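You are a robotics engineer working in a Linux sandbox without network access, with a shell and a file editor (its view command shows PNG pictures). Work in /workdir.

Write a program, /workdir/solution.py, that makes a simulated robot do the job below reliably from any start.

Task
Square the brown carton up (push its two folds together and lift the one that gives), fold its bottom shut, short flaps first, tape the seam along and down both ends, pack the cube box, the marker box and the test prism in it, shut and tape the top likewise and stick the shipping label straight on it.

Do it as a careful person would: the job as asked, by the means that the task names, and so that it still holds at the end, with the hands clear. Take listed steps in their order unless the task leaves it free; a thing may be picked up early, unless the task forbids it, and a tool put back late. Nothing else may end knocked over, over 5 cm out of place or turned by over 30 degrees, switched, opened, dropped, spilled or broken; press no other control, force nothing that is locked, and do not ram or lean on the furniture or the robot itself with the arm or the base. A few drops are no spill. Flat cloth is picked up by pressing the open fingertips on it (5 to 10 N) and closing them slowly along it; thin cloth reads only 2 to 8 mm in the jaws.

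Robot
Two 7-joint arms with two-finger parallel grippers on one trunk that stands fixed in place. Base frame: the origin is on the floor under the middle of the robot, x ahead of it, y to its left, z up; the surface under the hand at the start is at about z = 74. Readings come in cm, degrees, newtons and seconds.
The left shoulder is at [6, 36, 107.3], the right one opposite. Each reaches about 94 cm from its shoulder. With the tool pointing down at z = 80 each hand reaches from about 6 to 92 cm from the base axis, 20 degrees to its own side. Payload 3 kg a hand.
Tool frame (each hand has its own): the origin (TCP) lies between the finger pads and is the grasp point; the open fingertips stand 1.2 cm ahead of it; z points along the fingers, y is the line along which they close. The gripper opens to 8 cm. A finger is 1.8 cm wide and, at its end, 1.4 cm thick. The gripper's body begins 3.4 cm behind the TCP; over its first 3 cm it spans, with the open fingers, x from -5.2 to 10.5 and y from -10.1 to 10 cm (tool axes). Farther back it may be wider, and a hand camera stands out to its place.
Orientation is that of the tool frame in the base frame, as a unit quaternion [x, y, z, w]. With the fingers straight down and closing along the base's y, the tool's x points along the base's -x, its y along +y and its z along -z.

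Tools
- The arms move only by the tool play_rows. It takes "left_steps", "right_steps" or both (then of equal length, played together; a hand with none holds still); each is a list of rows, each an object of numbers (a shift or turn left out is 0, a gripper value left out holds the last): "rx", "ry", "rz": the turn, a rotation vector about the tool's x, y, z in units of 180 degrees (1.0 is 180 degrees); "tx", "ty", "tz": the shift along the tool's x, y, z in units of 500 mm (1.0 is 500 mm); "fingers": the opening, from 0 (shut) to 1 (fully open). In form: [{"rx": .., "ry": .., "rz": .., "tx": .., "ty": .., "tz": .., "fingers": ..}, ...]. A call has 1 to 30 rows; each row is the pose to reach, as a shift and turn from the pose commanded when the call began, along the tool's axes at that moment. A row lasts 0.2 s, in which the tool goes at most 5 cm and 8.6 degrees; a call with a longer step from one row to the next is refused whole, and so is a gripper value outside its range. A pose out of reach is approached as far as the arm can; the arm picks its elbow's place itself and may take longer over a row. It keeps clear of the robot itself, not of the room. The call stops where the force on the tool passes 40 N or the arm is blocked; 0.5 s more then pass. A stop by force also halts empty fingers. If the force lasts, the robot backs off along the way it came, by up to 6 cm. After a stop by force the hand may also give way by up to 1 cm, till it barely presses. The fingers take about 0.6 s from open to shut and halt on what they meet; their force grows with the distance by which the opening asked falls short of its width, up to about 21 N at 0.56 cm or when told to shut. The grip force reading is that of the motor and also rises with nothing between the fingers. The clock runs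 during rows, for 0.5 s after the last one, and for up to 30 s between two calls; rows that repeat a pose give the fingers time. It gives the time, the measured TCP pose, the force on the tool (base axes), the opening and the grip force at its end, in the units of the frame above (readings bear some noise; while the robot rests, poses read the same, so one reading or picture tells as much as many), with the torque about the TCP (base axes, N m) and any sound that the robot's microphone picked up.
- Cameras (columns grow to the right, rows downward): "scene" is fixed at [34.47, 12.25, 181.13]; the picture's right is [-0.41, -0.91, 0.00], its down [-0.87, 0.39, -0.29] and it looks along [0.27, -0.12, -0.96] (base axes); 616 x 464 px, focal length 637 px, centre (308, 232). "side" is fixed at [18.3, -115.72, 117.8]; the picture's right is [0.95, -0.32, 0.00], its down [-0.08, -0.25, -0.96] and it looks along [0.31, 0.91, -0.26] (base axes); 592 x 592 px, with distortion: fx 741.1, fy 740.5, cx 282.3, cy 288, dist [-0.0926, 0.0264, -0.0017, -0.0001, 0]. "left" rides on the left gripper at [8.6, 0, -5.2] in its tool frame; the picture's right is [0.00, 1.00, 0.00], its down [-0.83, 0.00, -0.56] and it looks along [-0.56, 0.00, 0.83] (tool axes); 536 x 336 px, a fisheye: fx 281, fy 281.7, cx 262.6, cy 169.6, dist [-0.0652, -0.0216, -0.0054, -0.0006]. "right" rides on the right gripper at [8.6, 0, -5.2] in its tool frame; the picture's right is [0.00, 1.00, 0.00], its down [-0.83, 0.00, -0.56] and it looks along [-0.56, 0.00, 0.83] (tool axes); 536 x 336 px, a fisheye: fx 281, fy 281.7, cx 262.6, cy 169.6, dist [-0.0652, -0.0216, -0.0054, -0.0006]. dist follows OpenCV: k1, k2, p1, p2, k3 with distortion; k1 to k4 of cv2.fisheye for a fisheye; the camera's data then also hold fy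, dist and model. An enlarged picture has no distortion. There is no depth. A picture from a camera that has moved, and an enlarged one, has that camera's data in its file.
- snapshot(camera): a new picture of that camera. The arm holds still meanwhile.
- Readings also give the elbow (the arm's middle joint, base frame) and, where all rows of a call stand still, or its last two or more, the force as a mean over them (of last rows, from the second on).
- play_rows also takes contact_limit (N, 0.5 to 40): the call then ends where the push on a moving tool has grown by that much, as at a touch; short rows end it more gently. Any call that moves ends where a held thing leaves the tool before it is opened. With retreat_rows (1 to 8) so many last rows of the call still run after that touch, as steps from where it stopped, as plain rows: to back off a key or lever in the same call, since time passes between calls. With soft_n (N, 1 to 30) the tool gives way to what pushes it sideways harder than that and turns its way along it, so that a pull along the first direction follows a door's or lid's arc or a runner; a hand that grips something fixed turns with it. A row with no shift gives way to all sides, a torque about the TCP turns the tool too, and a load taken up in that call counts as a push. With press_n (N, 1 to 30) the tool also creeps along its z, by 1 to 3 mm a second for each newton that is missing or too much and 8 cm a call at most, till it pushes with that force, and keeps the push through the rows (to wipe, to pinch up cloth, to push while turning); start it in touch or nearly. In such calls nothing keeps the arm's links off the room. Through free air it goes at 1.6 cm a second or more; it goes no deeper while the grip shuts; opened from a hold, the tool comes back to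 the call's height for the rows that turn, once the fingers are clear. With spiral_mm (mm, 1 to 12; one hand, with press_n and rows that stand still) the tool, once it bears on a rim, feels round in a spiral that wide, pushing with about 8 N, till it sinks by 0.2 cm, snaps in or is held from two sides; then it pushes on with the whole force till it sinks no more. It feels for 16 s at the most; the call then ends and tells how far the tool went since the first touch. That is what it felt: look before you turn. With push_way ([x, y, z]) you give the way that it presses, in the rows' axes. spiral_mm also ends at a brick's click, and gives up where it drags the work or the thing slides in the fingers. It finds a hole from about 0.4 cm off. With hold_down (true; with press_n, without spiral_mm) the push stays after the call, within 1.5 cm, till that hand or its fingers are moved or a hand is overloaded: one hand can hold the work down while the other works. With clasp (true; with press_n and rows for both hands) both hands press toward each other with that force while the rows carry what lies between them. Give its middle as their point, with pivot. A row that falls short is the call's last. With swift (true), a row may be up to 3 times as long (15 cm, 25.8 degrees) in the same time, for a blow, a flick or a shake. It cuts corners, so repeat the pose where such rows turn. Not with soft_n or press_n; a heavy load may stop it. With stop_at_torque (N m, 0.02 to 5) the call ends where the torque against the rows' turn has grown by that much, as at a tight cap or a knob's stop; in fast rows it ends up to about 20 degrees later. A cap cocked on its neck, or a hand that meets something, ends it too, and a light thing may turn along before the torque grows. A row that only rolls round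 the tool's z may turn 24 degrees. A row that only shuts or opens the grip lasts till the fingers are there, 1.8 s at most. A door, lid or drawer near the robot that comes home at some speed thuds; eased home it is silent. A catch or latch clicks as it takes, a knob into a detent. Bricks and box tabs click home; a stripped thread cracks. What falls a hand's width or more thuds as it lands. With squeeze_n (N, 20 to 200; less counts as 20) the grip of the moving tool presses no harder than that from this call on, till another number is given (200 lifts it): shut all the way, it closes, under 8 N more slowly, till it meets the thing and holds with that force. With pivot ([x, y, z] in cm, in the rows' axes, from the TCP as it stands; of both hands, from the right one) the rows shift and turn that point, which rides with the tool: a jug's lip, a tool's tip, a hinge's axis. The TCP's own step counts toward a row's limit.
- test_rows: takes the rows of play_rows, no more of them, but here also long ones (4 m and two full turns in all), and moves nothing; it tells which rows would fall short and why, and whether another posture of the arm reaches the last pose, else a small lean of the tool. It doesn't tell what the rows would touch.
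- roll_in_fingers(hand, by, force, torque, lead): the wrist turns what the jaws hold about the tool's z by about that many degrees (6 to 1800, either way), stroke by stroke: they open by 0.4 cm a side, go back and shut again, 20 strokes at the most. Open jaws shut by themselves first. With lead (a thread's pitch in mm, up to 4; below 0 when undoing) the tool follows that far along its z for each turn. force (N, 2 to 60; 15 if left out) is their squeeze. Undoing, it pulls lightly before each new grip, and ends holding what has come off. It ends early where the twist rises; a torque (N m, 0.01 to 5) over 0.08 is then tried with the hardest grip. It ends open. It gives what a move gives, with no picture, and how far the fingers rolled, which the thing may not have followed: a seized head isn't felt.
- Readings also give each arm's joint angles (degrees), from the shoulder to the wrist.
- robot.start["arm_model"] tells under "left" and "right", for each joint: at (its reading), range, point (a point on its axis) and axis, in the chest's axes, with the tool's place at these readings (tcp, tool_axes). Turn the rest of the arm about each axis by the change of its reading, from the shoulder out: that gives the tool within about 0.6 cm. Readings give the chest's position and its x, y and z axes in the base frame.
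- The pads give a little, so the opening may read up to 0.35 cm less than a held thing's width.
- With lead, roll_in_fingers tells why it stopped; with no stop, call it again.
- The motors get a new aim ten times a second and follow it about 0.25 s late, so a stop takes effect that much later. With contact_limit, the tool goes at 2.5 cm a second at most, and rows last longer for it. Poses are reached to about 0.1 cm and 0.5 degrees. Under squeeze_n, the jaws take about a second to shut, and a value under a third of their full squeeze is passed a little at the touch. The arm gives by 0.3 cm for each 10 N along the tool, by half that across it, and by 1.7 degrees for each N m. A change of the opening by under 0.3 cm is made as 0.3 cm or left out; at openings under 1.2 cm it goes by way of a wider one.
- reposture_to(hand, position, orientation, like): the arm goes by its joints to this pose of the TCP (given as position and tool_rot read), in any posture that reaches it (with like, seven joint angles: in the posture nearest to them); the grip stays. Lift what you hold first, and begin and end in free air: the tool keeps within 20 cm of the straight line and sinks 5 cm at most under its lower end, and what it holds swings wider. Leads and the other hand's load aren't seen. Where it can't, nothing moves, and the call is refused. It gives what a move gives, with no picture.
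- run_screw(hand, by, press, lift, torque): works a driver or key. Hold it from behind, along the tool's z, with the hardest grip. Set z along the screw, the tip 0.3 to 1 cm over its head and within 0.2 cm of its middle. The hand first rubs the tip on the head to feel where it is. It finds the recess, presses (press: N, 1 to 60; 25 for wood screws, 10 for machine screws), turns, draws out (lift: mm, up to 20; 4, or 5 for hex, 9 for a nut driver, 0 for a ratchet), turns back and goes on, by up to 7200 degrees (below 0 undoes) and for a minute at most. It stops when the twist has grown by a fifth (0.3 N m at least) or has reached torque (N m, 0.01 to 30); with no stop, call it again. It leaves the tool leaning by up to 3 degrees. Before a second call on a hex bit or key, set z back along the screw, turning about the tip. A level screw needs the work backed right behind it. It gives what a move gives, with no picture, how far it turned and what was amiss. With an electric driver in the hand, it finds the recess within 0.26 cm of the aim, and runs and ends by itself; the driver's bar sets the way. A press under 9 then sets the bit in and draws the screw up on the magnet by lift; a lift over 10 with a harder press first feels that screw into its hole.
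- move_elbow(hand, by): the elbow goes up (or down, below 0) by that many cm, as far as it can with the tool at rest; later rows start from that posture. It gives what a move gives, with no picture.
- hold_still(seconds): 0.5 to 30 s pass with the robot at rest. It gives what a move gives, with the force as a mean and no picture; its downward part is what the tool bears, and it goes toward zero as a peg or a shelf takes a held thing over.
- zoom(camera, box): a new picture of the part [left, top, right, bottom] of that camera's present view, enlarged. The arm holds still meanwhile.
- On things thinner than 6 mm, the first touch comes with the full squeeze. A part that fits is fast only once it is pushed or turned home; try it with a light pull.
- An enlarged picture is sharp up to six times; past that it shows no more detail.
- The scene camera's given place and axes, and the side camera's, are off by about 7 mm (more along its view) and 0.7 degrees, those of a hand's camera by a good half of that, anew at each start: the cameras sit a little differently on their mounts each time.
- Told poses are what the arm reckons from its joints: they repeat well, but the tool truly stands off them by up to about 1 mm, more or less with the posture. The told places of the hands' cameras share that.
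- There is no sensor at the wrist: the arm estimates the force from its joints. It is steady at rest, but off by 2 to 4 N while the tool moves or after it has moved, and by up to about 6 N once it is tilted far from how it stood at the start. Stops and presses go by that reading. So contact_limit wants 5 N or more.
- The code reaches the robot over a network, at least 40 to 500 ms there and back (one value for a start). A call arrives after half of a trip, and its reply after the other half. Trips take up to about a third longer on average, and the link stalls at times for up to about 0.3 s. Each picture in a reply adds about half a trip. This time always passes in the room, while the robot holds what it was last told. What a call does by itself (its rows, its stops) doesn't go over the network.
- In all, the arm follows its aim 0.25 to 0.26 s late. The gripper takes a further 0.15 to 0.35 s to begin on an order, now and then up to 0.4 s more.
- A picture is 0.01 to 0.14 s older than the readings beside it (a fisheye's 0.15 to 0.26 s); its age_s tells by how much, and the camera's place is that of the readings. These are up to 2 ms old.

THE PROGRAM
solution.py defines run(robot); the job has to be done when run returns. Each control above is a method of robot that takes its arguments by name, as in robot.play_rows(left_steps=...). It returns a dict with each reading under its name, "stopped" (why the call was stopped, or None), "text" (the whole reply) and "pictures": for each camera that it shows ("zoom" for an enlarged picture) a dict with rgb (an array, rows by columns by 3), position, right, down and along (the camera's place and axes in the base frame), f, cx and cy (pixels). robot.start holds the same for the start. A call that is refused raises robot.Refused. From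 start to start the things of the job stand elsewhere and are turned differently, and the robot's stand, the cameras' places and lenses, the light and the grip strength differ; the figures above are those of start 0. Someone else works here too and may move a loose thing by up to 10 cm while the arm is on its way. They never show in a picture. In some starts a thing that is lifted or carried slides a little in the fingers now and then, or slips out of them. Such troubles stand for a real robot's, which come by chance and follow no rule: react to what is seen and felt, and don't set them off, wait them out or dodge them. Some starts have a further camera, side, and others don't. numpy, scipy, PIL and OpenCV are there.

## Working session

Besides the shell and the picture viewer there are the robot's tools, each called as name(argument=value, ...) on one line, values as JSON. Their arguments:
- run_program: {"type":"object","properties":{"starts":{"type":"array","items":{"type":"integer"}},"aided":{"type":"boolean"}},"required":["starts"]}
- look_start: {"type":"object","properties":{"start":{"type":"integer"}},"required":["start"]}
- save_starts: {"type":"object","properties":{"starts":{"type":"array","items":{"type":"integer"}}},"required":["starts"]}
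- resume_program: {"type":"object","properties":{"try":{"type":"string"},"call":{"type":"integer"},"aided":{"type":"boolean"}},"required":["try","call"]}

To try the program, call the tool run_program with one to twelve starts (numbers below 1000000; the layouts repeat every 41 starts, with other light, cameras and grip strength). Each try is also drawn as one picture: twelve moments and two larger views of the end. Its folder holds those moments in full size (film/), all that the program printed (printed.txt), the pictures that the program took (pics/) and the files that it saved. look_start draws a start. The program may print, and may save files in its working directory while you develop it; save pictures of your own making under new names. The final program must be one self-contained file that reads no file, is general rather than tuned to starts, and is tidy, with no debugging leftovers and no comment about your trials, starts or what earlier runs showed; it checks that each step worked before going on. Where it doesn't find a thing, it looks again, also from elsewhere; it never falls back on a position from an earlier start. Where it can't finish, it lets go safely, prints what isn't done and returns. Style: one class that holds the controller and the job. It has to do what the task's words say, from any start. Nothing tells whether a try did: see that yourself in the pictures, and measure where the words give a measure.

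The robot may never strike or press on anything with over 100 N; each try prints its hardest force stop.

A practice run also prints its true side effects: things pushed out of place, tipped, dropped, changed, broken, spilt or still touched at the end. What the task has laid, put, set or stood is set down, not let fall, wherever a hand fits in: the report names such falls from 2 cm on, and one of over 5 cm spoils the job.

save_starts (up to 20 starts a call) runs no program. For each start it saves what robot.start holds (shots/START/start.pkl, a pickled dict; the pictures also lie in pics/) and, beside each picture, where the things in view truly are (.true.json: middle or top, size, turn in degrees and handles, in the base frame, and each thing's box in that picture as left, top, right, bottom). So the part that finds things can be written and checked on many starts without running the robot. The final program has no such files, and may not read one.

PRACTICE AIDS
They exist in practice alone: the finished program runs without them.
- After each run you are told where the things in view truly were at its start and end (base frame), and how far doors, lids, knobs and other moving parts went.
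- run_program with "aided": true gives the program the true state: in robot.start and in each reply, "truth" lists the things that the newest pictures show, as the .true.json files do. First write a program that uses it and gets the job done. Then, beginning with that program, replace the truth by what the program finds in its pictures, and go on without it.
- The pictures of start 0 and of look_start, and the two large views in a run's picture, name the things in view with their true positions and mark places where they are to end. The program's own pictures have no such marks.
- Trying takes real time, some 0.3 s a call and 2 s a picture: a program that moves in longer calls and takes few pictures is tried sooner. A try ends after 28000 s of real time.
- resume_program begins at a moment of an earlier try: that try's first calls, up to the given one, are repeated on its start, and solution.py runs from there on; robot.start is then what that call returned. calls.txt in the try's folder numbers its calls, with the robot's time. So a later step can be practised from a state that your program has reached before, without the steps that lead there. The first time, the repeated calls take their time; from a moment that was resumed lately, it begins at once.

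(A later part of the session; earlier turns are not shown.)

```bash
cd /workdir && ls -la && cat lib.py
```

```text
total 240
drwxr-xr-x  8 agent agent  4096 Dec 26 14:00 .
drwxr-xr-x 22 root  root   4096 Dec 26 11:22 ..
drwxr-xr-x  2 agent agent  4096 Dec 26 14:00 __pycache__
-rw-r--r--  1 agent agent   815 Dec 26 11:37 dev.py
-rw-r--r--  1 agent agent   508 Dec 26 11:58 e1.py
-rw-r--r--  1 agent agent  1199 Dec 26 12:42 e10.py
-rw-r--r--  1 agent agent  1018 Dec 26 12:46 e11.py
-rw-r--r--  1 agent agent  1132 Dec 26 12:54 e12.py
-rw-r--r--  1 agent agent  1204 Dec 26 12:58 e13.py
-rw-r--r--  1 agent agent  1832 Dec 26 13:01 e14.py
-rw-r--r--  1 agent agent  1124 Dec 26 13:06 e15.py
-rw-r--r--  1 agent agent   697 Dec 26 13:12 e16.py
-rw-r--r--  1 agent agent   664 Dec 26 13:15 e17.py
-rw-r--r--  1 agent agent  1347 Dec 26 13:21 e18.py
-rw-r--r--  1 agent agent   609 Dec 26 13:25 e19.py
-rw-r--r--  1 agent agent  1065 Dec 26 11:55 e2.py
-rw-r--r--  1 agent agent  1075 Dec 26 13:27 e20.py
-rw-r--r--  1 agent agent   662 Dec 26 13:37 e21.py
-rw-r--r--  1 agent agent  1308 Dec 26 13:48 e22.py
-rw-r--r--  1 agent agent   468 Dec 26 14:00 e23.py
-rw-r--r--  1 agent agent  1115 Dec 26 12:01 e3.py
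-rw-r--r--  1 agent agent   647 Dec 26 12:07 e4.py
-rw-r--r--  1 agent agent  1219 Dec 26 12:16 e5.py
-rw-r--r--  1 agent agent   670 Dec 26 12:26 e6.py
-rw-r--r--  1 agent agent   374 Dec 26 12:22 e7.py
-rw-r--r--  1 agent agent   910 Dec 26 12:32 e8.py
-rw-r--r--  1 agent agent   876 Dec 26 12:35 e9.py
-rw-r--r--  1 agent agent   685 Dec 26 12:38 fl.py
-rw-r--r--  1 agent agent   549 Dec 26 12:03 g3.py
-rw-r--r--  1 agent agent  1046 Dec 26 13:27 gn.py
-rw-r--r--  1 agent agent  1245 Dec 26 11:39 kin.py
-rw-r--r--  1 agent agent 14829 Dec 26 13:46 kp.py
-rw-r--r--  1 agent agent  3731 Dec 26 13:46 ks.py
-rw-r--r--  1 agent agent  1278 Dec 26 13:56 ks2.py
-rw-r--r--  1 agent agent  1514 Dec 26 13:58 ks3.py
-rw-r--r--  1 agent agent  1967 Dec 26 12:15 lay.py
-rw-r--r--  1 agent agent  9647 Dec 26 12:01 lib.py
-rwxr-xr-x  1 agent agent    90 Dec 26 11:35 mk
-rw-r--r--  1 agent agent  1005 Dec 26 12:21 mont.py
-rw-r--r--  1 agent agent   765 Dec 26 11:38 ortho.py
drwxr-xr-x  2 agent agent  4096 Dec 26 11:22 pics
-rw-r--r--  1 agent agent  5182 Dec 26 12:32 plan.py
drwxr-xr-x 45 agent agent  4096 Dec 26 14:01 runs
drwxr-xr-x 42 agent agent  4096 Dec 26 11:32 shots
-rw-r--r--  1 agent agent 10115 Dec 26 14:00 solution.py
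-rw-r--r--  1 agent agent   624 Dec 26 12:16 sq.py
drwxr-xr-x  3 agent agent  4096 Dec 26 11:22 start0
-rw-r--r--  1 agent agent   756 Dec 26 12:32 su.py
-rw-r--r--  1 agent agent   346 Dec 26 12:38 t1.py
drwxr-xr-x  2 agent agent  4096 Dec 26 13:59 v
import numpy as np, json, cv2
from scipy.spatial.transform import Rotation as Rot
np.set_printoptions(precision=2, suppress=True, linewidth=170)
X,Y,Z=np.eye(3)
A=np.array
def unit(v):
    v=np.asarray(v,float); return v/np.linalg.norm(v)
def rot(axis,deg): return Rot.from_rotvec(unit(axis)*np.radians(deg)).as_matrix()
def frame(z,x=None,y=None):
    z=unit(z)
    if x is not None:
        x=unit(np.asarray(x,float)-z*np.dot(x,z)); y=np.cross(z,x)
    else:
        y=unit(np.asarray(y,float)-z*np.dot(y,z)); x=np.cross(y,z)
    return np.column_stack([x,y,z])
DOWN=frame(-Z,x=-X)
def ang(Ra,Rb): return np.degrees(Rot.from_matrix(Ra.T@Rb).magnitude())
def sd(a): return np.sin(np.radians(a))
def cd(a): return np.cos(np.radians(a))
class Arm:
    def __init__(s,m,chest):
        s.at=A(m['at']); s.lim=A(m['range']); s.pt=A(m['point'])+chest; s.ax=A([unit(a) for a in m['axis']])
        s.p0=A(m['tcp'])+chest; s.R0=Rot.from_matrix(A(m['tool_axes']).T).as_matrix()
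    def fk(s,q):
        R=np.eye(3); t=np.zeros(3); P=[]; W=[]
        Rs=Rot.from_rotvec(s.ax*np.radians(A(q)-s.at)[:,None]).as_matrix()
        for i in range(7):
            P.append(R@s.pt[i]+t); W.append(R@s.ax[i])
            t=t+R@(s.pt[i]-Rs[i]@s.pt[i]); R=R@Rs[i]
        return R@s.p0+t,R@s.R0,A(P),A(W)
    def ik(s,p,R,q,n=60,bias=None):
        q=A(q,float)
        for i in range(n):
            p1,R1,P,W=s.fk(q)
            e=np.r_[(p-p1)/30,Rot.from_matrix(R@R1.T).as_rotvec()]
            if np.abs(e).max()<3e-4 and (bias is None or i>25): break
            J=np.vstack([np.cross(W,p1-P).T/30,W.T]); m=np.linalg.norm(e)
            if m>.3: e*=.3/m
            Ji=J.T@np.linalg.inv(J@J.T+1e-3*np.eye(6)); d=Ji@e
            if bias is not None and i<25:
                nv=np.linalg.svd(J)[2][-1]; d+=nv*np.clip(nv@np.radians(bias(q))*.5,-.15,.15)
            q=np.clip(q+np.degrees(d),s.lim[:,0]+1,s.lim[:,1]-1)
        p1,R1,_,_=s.fk(q)
        return q,np.linalg.norm(p-p1)+ang(R,R1)*.3
MODEL={'left': {'at': [-0.31, -7.1, -1.43, 126.65, -0.24, 60.35, -1.69], 'range': [[-164.0, 164.0], [-99.0, 99.0], [-164.0, 164.0], [6.0, 174.0], [-164.0, 164.0], [-33.0, 179.0], [-209.0, 119.0]], 'point': [[6.0, 36.0, 0.0], [6.0, 36.0, 0.0], [2.1, 35.98, 31.36], [10.28, 36.23, 32.38], [47.74, 37.33, 20.61], [47.74, 37.33, 20.61], [56.55, 37.58, 9.93]], 'axis': [[0.0, 0.0, -1.0], [-0.0054, 1.0, 0.0], [0.1236, 0.0007, -0.9923], [-0.0302, 0.9995, -0.0031], [-0.8696, -0.0248, 0.4932], [-0.0281, 0.9996, 0.0006], [-0.0017, -0.0006, 1.0]], 'slides': [False, False, False, False, False, False, False], 'tcp': [56.57, 37.59, -0.07], 'tool_axes': [[-1.0, 0.0014, -0.0017], [0.0014, 1.0, 0.0006], [0.0017, 0.0006, -1.0]]}, 'right': {'at': [15.77, -1.66, 5.5, 125.62, 0.24, 56.06, 21.12], 'range':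 [[-164.0, 164.0], [-99.0, 99.0], [-164.0, 164.0], [6.0, 174.0], [-164.0, 164.0], [-33.0, 179.0], [-209.0, 119.0]], 'point': [[6.0, -36.0, 0.0], [6.0, -36.0, 0.0], [5.12, -36.25, 31.59], [12.8, -33.26, 31.83], [46.79, -20.07, 17.21], [46.79, -20.07, 17.21], [54.99, -16.89, 6.51]], 'axis': [[0.0, 0.0, 1.0], [-0.2718, 0.9624, 0.0], [-0.0279, -0.0079, 0.9996], [-0.3628, 0.9319, -0.0028], [0.7734, 0.2995, -0.5587], [-0.3607, 0.9327, 0.0006], [-0.0007, 0.0004, -1.0]], 'slides': [False, False, False, False, False, False, False], 'tcp': [54.98, -16.89, -3.49], 'tool_axes': [[-1.0, -0.0004, 0.0007], [-0.0004, 1.0, 0.0004], [-0.0007, 0.0004, -1.0]]}}
ARM={h:Arm(MODEL[h],A([0,0,107.3])) for h in MODEL}
def interp(a,b,step=4.,turn=7.5):
    k=max(1,int(np.ceil(max(np.linalg.norm(A(b[0])-a[0])/step,ang(a[1],b[1])/turn)-1e-6))); rv=Rot.from_matrix(a[1].T@b[1]).as_rotvec()
    return [(A(a[0])+(A(b[0])-a[0])*j/k,a[1]@Rot.from_rotvec(rv*j/k).as_matrix()) for j in range(1,k+1)]
def follow(h,q,path,verbose=True):
    arm=ARM[h]; cur=arm.fk(q)[:2]; worst=0; marg=999
    for w in path:
        for p,R in interp(cur,w,3,6):
            q,e=arm.ik(p,R,q,n=12); worst=max(worst,e); marg=min(marg,(q-arm.lim[:,0]).min(),(arm.lim[:,1]-q).min())
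        cur=(A(w[0],float),w[1])
        if verbose: P=arm.fk(q)[2]; print(h,np.round(q).astype(int),'err %.1f marg %.0f'%(worst,marg),'elbow',P[3].round(),'wrist',P[4].round())
    return q,worst,marg
class Bot:
    def __init__(s,robot):
        s.robot=robot; s.r=robot.start; s.T={}; s.cmd={}; s.n=0; s.imgs=[]
        s.take(s.r)
        for h in('left','right'): s.sync(h)
    def take(s,r):
        if 'left_position' in r: s.r=r
        for t in r.get('truth') or []: s.T[t['name'].replace('brown carton ','')]=t
        return r
    def pose(s,h): return A(s.r[h+'_position'],float),Rot.from_quat(s.r[h+'_tool_rot']).as_matrix()
    def sync(s,h): s.cmd[h]=s.pose(h)
    def force(s,h): return A(s.r[h+'_force'])
    def go(s,left=None,right=None,step=4.0,turn=7.5,hold=0,quiet=False,**kw):
        """each hand: list of (p,R[,fingers cm]); equal numbers of waypoints are reached together"""
        W={h:(w if isinstance(w,list) else [w]) for h,w in(('left',left),('right',right)) if w is not None}
        n=max(len(w) for w in W.values()); rows={h:[] for h in W}; cur={h:s.cmd[h] for h in W}
        for i in range(n):
            tg={}
            for h,w in W.items():
                e=w[min(i,len(w)-1)]
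                tg[h]=(cur[h][0] if e[0] is None else A(e[0],float),cur[h][1] if e[1] is None else e[1],e[2] if len(e)>2 else None)
            k=max(1,*[int(np.ceil(max(np.linalg.norm(tg[h][0]-cur[h][0])/step,ang(cur[h][1],tg[h][1])/turn)-1e-6)) for h in W])
            for h in W:
                rv=Rot.from_matrix(cur[h][1].T@tg[h][1]).as_rotvec()
                for j in range(1,k+1):
                    rows[h].append((cur[h][0]+(tg[h][0]-cur[h][0])*j/k,cur[h][1]@Rot.from_rotvec(rv*j/k).as_matrix(),tg[h][2]))
                cur[h]=tg[h][:2]
        for h in W: rows[h]+= [rows[h][-1]]*(hold if hold else 1)
        N=len(next(iter(rows.values()))); a=0
        while a<N:
            b=min(a+22,N) if N-a>22 else N
            args={}
            for h in W:
                p0,R0=s.cmd[h]; L=[]
                for p,R,f in rows[h][a:b]:
                    t=R0.T@(p-p0)/50; rv=Rot.from_matrix(R0.T@R).as_rotvec()/np.pi
                    d=dict(zip(('tx','ty','tz','rx','ry','rz'),map(float,(*t,*rv))))
                    if f is not None: d['fingers']=float(np.clip(f/8,0,1))
                    L.append(d)
                args[h+'_steps']=L
            r=s.take(s.robot.play_rows(**args,**kw)); s.n+=1
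            for h in W: s.cmd[h]=rows[h][b-1][:2]
            extra=[l for l in r['text'].split('\n') if not l.startswith(('stops so far','stopped in','time','left_','right_','chest','left joints','right joints'))]
            if r['stopped'] or extra: print('   !',s.n,r['stopped'],extra)
            if r['stopped'] or 'press_n' in kw or 'soft_n' in kw:
                for h in W: s.sync(h)
                if r['stopped']: return r
            for h in W:
                p,R=s.pose(h); e=np.linalg.norm(p-s.cmd[h][0]); ea=ang(R,s.cmd[h][1])
                if e>1.6 or ea>4: print('   ! off',h,round(e,2),round(ea,1),s.r[h+'_joint angles'])
            a=b
        return r
    def grip(s,left=None,right=None,**kw):
        return s.go(left=None if left is None else (None,None,left),right=None if right is None else (None,None,right),**kw)
    def snap(s,c):
        r=s.take(s.robot.snapshot(camera=c)); s.n+=1; return r['pictures'][c]
    def zoom(s,c,box):
        r=s.take(s.robot.zoom(camera=c,box=[max(0,int(v)) for v in box])); s.n+=1; return r['pictures']['zoom']
    def wait(s,t): s.n+=1; return s.take(s.robot.hold_still(seconds=t))
    def st(s,tag=''):
        o=f'[{s.n}] {tag} t={s.r["time"]}'
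        for h in('left','right'):
            o+=f' | {h[0]} {A(s.r[h+"_position"])} F{A(s.r[h+"_force"])} g{s.r[h+"_grip_width"]}'
        print(o)
    def q(s): print('   q',s.r['left_joint angles'],s.r['right_joint angles'])
    def angles(s,tag=''):
        c=s.T.get('brown carton',{})
        g=lambda n:s.T.get(n,{}).get('now')
        print('   ',tag,'C',c.get('centre'),c.get('yaw'),c.get('tilt'),'walls',[g(k+' wall') for k in('left','back','right')],'bot LRFB',[g(k+' bottom flap') for k in('left','right','front','back')],'top',[g(k+' top flap') for k in('left','right','front','back')])
def project(pic,P):
    P=np.atleast_2d(P)-pic['position']; x,y,z=P@pic['right'],P@pic['down'],P@pic['along']
    a,b=x/z,y/z; r=np.hypot(a,b)+1e-12; m=pic.get('model')
    if m=='fisheye':
        t=np.arctan2(np.hypot(x,y),z); k=pic['dist']; d=t*(1+k[0]*t**2+k[1]*t**4+k[2]*t**6+k[3]*t**8); n=np.hypot(x,y)+1e-12; a,b=x/n*d,y/n*d
    elif m:
        k1,k2,p1,p2,k3=pic['dist']; g=1+k1*r**2+k2*r**4+k3*r**6
        a,b=a*g+2*p1*a*b+p2*(r*r+2*a*a),b*g+p1*(r*r+2*b*b)+2*p2*a*b
    return np.column_stack([pic['cx']+pic['f']*a,pic['cy']+pic.get('fy',pic['f'])*b])
def campic(b,h):
    pic=dict(b.robot.start['pictures'][h]) if h in b.robot.start.get('pictures',{}) else dict(f=281.,cx=262.6,cy=169.6,fy=281.7,dist=[-0.0652,-0.0216,-0.0054,-0.0006],model='fisheye')
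    p,R=b.pose(h); pic.update(position=p+R@A([8.6,0,-5.2]),right=R@Y,down=R@A([-.8275,0,-.5615]),along=R@A([-.5615,0,.8275])); return pic
def zoom_at(b,h,P,half):
    u=project(campic(b,h),P)[0]; u=np.clip(u,[half*1.6,half],[536-half*1.6,336-half])
    return b.zoom(h,[u[0]-half*1.6,u[1]-half,u[0]+half*1.6,u[1]+half])
def look_pose(target,along,dist,right):
    """tool pose whose camera looks along 'along' at target"""
    C=frame(along,x=right); Rc=np.column_stack([Y,A([-.8275,0,-.5615]),A([-.5615,0,.8275])])
    R=Rot.from_matrix(C@Rc.T).as_matrix(); return A(target)-unit(along)*dist-R@A([8.6,0,-5.2]),R
```

```bash
cd /workdir && cat plan.py && cat ks.py
```

```text
class Kin:
    """Batched kinematics of one arm, with spheres that cover its links."""
    def __init__(s,m,chest,axes=np.eye(3)):
        s.at=A(m['at']); s.lim=A(m['range']); s.pt=A(m['point'])@axes+chest; s.ax=A([unit(a) for a in m['axis']])@axes
        s.p0=A(m['tcp'])@axes+chest; s.R0=Rot.from_matrix((A(m['tool_axes'])@axes).T).as_matrix()
        s.K=A([np.cross(np.eye(3),a) for a in s.ax]); s.K2=s.K@s.K
        P,W=s.pt,s.ax; d=W[4]*np.sign(W[4]@(P[4]-P[3])); b=-W[5]; T=lambda *v:s.p0+s.R0@A(v,float)
        balls=[(1,P[1]+5.5*W[1],6.5),(1,P[1]-5.5*W[1],6.5),(1,(P[1]+P[2])/2,6),(2,P[2],6),(2,P[3]+5.5*W[3],6.2),(3,P[3]-5.5*W[3],6.2),(3,P[4]-36*d,6),
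            (4,P[4]-27*d,6),(4,P[4]-19*d+3*b,5.5),(4,P[4]-10*d+8*b,4),(4,P[4]+8*b,5),(5,P[4],5.5),(5,T(0,0,-24.5),5),(5,T(0,0,-18.5),5),(6,T(0,0,-13),4.5),(6,T(0,-6,-12.5),3),
            (6,T(0,-7.3,-6.7),3.4),(6,T(0,-2.5,-6.7),3.4),(6,T(0,2.5,-6.7),3.4),(6,T(0,7.3,-6.7),3.4),(6,T(9.3,0,-6.3),1.9),(6,T(5.5,0,-8),1.2),(6,T(-3.6,0,-6.2),2.1),(6,T(0,0,-.8),2)]
        s.link=A([x[0] for x in balls]); s.ball=A([x[1] for x in balls]); s.rad=A([x[2] for x in balls],float)
    def chain(s,q):
        a=np.radians(q-s.at)[:,:,None,None]; Rs=np.eye(3)+np.sin(a)*s.K+(1-np.cos(a))*s.K2
        ts=s.pt-(Rs@s.pt[:,:,None])[...,0]; R=Rs.copy(); t=ts.copy()
        for i in range(1,7):
            t[:,i]=t[:,i-1]+(R[:,i-1]@ts[:,i,:,None])[...,0]; R[:,i]=R[:,i-1]@Rs[:,i]
        return R,t
    def tool(s,q):
        R,t=s.chain(np.atleast_2d(q).astype(float)); return R[:,6]@s.p0+t[:,6],R[:,6]@s.R0
    def balls(s,q):
        R,t=s.chain(np.atleast_2d(q).astype(float)); return (R[:,s.link]@s.ball[:,:,None])[...,0]+t[:,s.link]
    def solve(s,q,p,Rg,n=3):
        for _ in range(n):
            R,t=s.chain(q); tcp=R[:,6]@s.p0+t[:,6]; P=(R@s.pt[:,:,None])[...,0]+t; W=(R@s.ax[:,:,None])[...,0]
            e=np.hstack([(p-tcp)/30,Rot.from_matrix(Rg@(R[:,6]@s.R0).transpose(0,2,1)).as_rotvec()]); m=np.linalg.norm(e,axis=1)
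            J=np.concatenate([np.cross(W,tcp[:,None]-P)/30,W],2)
            d=J@np.linalg.solve(J.transpose(0,2,1)@J+1e-3*np.eye(6),(e*np.minimum(1,.4/(m+1e-9))[:,None])[...,None])
            q=np.clip(q+np.degrees(d[...,0]),s.lim[:,0],s.lim[:,1])
        return q,m*30
    def postures(s,p,R,n=160,seed=0):
        rng=np.random.default_rng(seed); q=s.lim.mean(1)+rng.uniform(-.45,.45,(n,7))*np.ptp(s.lim,axis=1); q[:,3]=rng.uniform(80,150,n)
        q,e=s.solve(q,p,R,35); return q[e<.05]
    def follow(s,q,poses):
        out=[]; worst=np.zeros(len(q))
        for p,R in poses:
            q,e=s.solve(q,p,R); worst=np.maximum(worst,e); out.append(q)
        return A(out),worst
KIN={h:Kin(MODEL[h],A([0,0,107.3])) for h in MODEL}
def dense(path,step=3.,turn=6.):
    out=[(A(path[0][0],float),path[0][1])]
    for w in path[1:]: out+=interp(out[-1],(out[-1][0] if w[0] is None else w[0],out[-1][1] if w[1] is None else w[1]),step,turn)
    return out
def box_gap(B,box):
    c,R,half=box; d=np.abs((B-c)@R)-half
    return np.linalg.norm(np.maximum(d,0),axis=-1)+np.minimum(d.max(-1),0)
def room_gap(h,Q,boxes=(),other=None,n=16):
    """least clearance of the first n spheres, per posture"""
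    k=KIN[h]; B=k.balls(Q.reshape(-1,7))[:,:n]; g=np.minimum(np.minimum(56-B[...,1],104-B[...,0]),B[...,2]-74)
    for box in boxes: g=np.minimum(g,box_gap(B,box))
    g=(g-k.rad[:n]).min(1); g=g.reshape(Q.shape[:-1])
    if other is not None:
        ko=KIN['left' if h=='right' else 'right']; O=ko.balls(other)[:,6:]; B=k.balls(Q.reshape(-1,7)).reshape(Q.shape[0],-1,len(k.rad),3)[:,:,6:]
        D=np.linalg.norm(B[:,:,:,None]-O[:,None,None],axis=-1)-k.rad[6:,None]-ko.rad[6:]
        g=np.minimum(g,D.min((2,3)).reshape(g.shape))
    return g
def rank(h,path,boxes=(),other=None,q=None,show=4):
    k=KIN[h]; ps=dense(path); q=k.postures(*ps[0]) if q is None else np.atleast_2d(q).astype(float)
    if not len(q): print('no posture'); return None
    Q,err=k.follow(q,ps); marg=np.minimum(Q-k.lim[:,0],k.lim[:,1]-Q).min((0,2)); gap=room_gap(h,Q,boxes,other).min(0)
    speed=np.abs(np.diff(Q,axis=0)).max((0,2)) if len(Q)>1 else marg*0
    far=np.abs(q-k.at)@A([1,1,1,.3,1,.3,.1])
    sc=np.minimum(marg,25)/5+np.minimum(gap,5)*1.5-err*10-np.maximum(speed-10,0)*.2-far/150
    o=np.argsort(-sc)
    for i in o[:show]: print(h,'sc %.1f marg %.0f gap %.1f err %.2f sp %.0f'%(sc[i],marg[i],gap[i],err[i],speed[i]),Q[0,i].round().astype(int),Q[-1,i].round().astype(int))
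    return Q[:,o[0]]
def goq(b,h,q,seg=35):
    """joint-space move in short legs"""
    k=KIN[h]; q0=A(b.r[h+'_joint angles']); n=int(np.ceil((np.abs(q-q0)*[1,1,1,1,.6,.6,.3]).max()/seg)); Q=np.linspace(q0,q,n*6+1)
    print('   goq',h,n,'gap %.1f'%room_gap(h,Q[:,None],other=A(b.r[('left' if h=='right' else 'right')+'_joint angles']),n=24).min(),'lowest',k.balls(Q)[...,2].min().round())
    for qq in Q[6::6]:
        p,R=k.tool(qq); r=b.take(b.robot.reposture_to(hand=h,position=p[0].tolist(),orientation=Rot.from_matrix(R[0]).as_quat().tolist(),like=qq.tolist())); b.n+=1
        if r['stopped']: print('   ! repost',r['stopped'])
    b.cmd[h]=(p[0],R[0]); print('   at',b.r[h+'_joint angles'],q.round(),b.r['time'])
from kp import *
import sys,time
ROLLER=A([23.4,-3.45,0]); GRIP=A([5.0,0,0.3])
def gun(roller,psi,t,tau):
    gx=-Z*cd(psi)-t*sd(psi); gy=-t*cd(psi)+Z*sd(psi); G=np.column_stack([gx,gy,np.cross(gx,gy)])
    return A(roller)+G@(GRIP-ROLLER),G@frame(-Z*cd(tau)+X*sd(tau),x=-X)
def longpose(H,o,a,out=0,xs=1):
    lean=np.interp(a,[5,45],[0,40]); R=frame(-Z*cd(lean)-o*sd(lean),x=o*xs); n=o*cd(a)+Z*sd(a); e=-o*sd(a)+Z*cd(a); P=H+o*(8+out)+n*.35
    return P+e*(7 if a<=50 else 4.7)-R@A([0,0,1.2]),R
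def gaps(h,Q,boxes):
    k=KIN[h]; B=k.balls(Q.reshape(-1,7)); g=np.minimum(np.minimum(56-B[...,1],B[...,2]-72),99)
    g[:,20:]=99
    for box in boxes: g=np.minimum(g,box_gap(B,box))
    for y in(36,-36):
        d=np.hypot(B[...,0]-6,B[...,1]-y)-7; d=np.hypot(np.maximum(d,0),np.maximum(B[...,2]-107,0))
        if (y>0)==(h=='left'): d[:,:8]=99
        g=np.minimum(g,d)
    return (g-k.rad).min(1).reshape(Q.shape[:-1])
def cands(h,path,boxes,K=12):
    k=KIN[h]; ps=dense(path,5,10); q=k.postures(*ps[0],n=120)
    if not len(q): return None
    Q,err=k.follow(q,ps); marg=np.minimum(Q-k.lim[:,0],k.lim[:,1]-Q).min((0,2)); gap=gaps(h,Q,boxes).min(0)
    sp=np.abs(np.diff(Q,axis=0)).max((0,2))
    sc=np.minimum(np.minimum(marg/4,gap),np.minimum((40-sp)/3,8))-np.maximum(err-.3,0)*10
    o=np.argsort(-sc)[:K]; return Q[:,o],sc[o],marg[o],gap[o]
def one(h,path,boxes):
    c=cands(h,path,boxes); return -99 if c is None else c[1][0]
def two(pl,pr,boxes):
    a,b=cands('left',pl,boxes,20),cands('right',pr,boxes,20)
    if a is None or b is None: return -99
    n=8; ia=np.linspace(0,len(a[0])-1,n).round().astype(int); ib=np.linspace(0,len(b[0])-1,n).round().astype(int)
    BA=KIN['left'].balls(a[0][ia].reshape(-1,7)).reshape(n,-1,24,3)[:,:,3:]; BB=KIN['right'].balls(b[0][ib].reshape(-1,7)).reshape(n,-1,24,3)[:,:,3:]
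    r=KIN['left'].rad[3:]
    D=(np.linalg.norm(BA[:,:,None,:,None]-BB[:,None,:,None,:],axis=-1)-r[:,None]-r).min((0,3,4))
    S=np.minimum(np.minimum(a[1][:,None],b[1]),D); return S.max()
def phases(xe,xc,yc,phi,top,tau=30):
    t=A([-cd(phi),sd(phi),0]); s=np.cross(t,Z); c=A([xc,yc,top]); L=xe+37
    R=rot(Y,30); boxes=[(A([L+7.6,-15,87.2])+R@X*3,R,A([3,27,15.3])),(A([xe+30,22,77.7]),np.eye(3),A([10,10,3.8]))]
    g=lambda a,z,psi:gun(c+t*a+Z*z,psi,t,tau)
    tape=[g(-14,-5.5,-45),g(-12.5,1.5,-45),g(-9,1,0),g(2,1,0),g(11,1,5),g(12.6,0,65),g(12.6,-5.5,65),g(12.6,-5.5,35)]
    o={}
    o['tape']=one('right',tape,boxes)
    Rh=frame(-Z*cd(45)-t*sd(45),x=Z); hold=[(c+t*9+Z*6,Rh),(c+t*9+Z*1.3,Rh),(c+t*9+Z*1.2,Rh)]
    o['hold']=two(hold,tape[:4],boxes)
    Rh=frame(-Z*cd(40)-s*sd(40),x=Z); hold=[(c+s*6+Z*2,Rh),(c+s*6+Z*1.3,Rh),(c+s*6+Z*1.2,Rh)]
    o['side']=two(hold,tape,boxes)
    aa=(-40,0,20,45,70,90); o['F3']=two([longpose(c,s,a) for a in aa],[longpose(c,-s,a) for a in aa],boxes)
    if top>90:
      for nm,ax,hw in(('turnS',s,8.35),('turnT',t,11.35)):
        best=-99
        for sg in(1,-1):
          for xl in(1,-1):
            P={}
            for h,d in(('left',ax),('right',-ax)):
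                P[h]=[]
                for a in range(0,181,15):
                    K=rot(ax*sg,a); tl=25*cd(a); z=np.interp(a,[0,45,135,180],[86,92,92,81])
                    R=K@frame(-d*cd(tl)-Z*sd(tl),x=-Z*xl); P[h].append((A([xc,yc,z])+d*hw-R@Z*1.2,R))
            best=max(best,two(P['left'],P['right'],boxes))
        o[nm]=best
    return o
if __name__=='__main__':
  for xe,xc in((30,48),(40,55),(50,65)):
    for phi in(0,25,45,65,90):
        for yc in(-20,-8):
            t0=time.time(); a=phases(xe,xc,yc,phi,92.5); b=phases(xe,xc,yc,phi,84.8)
            print(xe,xc,yc,'phi',phi,' '.join('%s %5.1f'%kv for kv in a.items()),'|',' '.join('%5.1f'%v for v in b.values()),flush=True)
```

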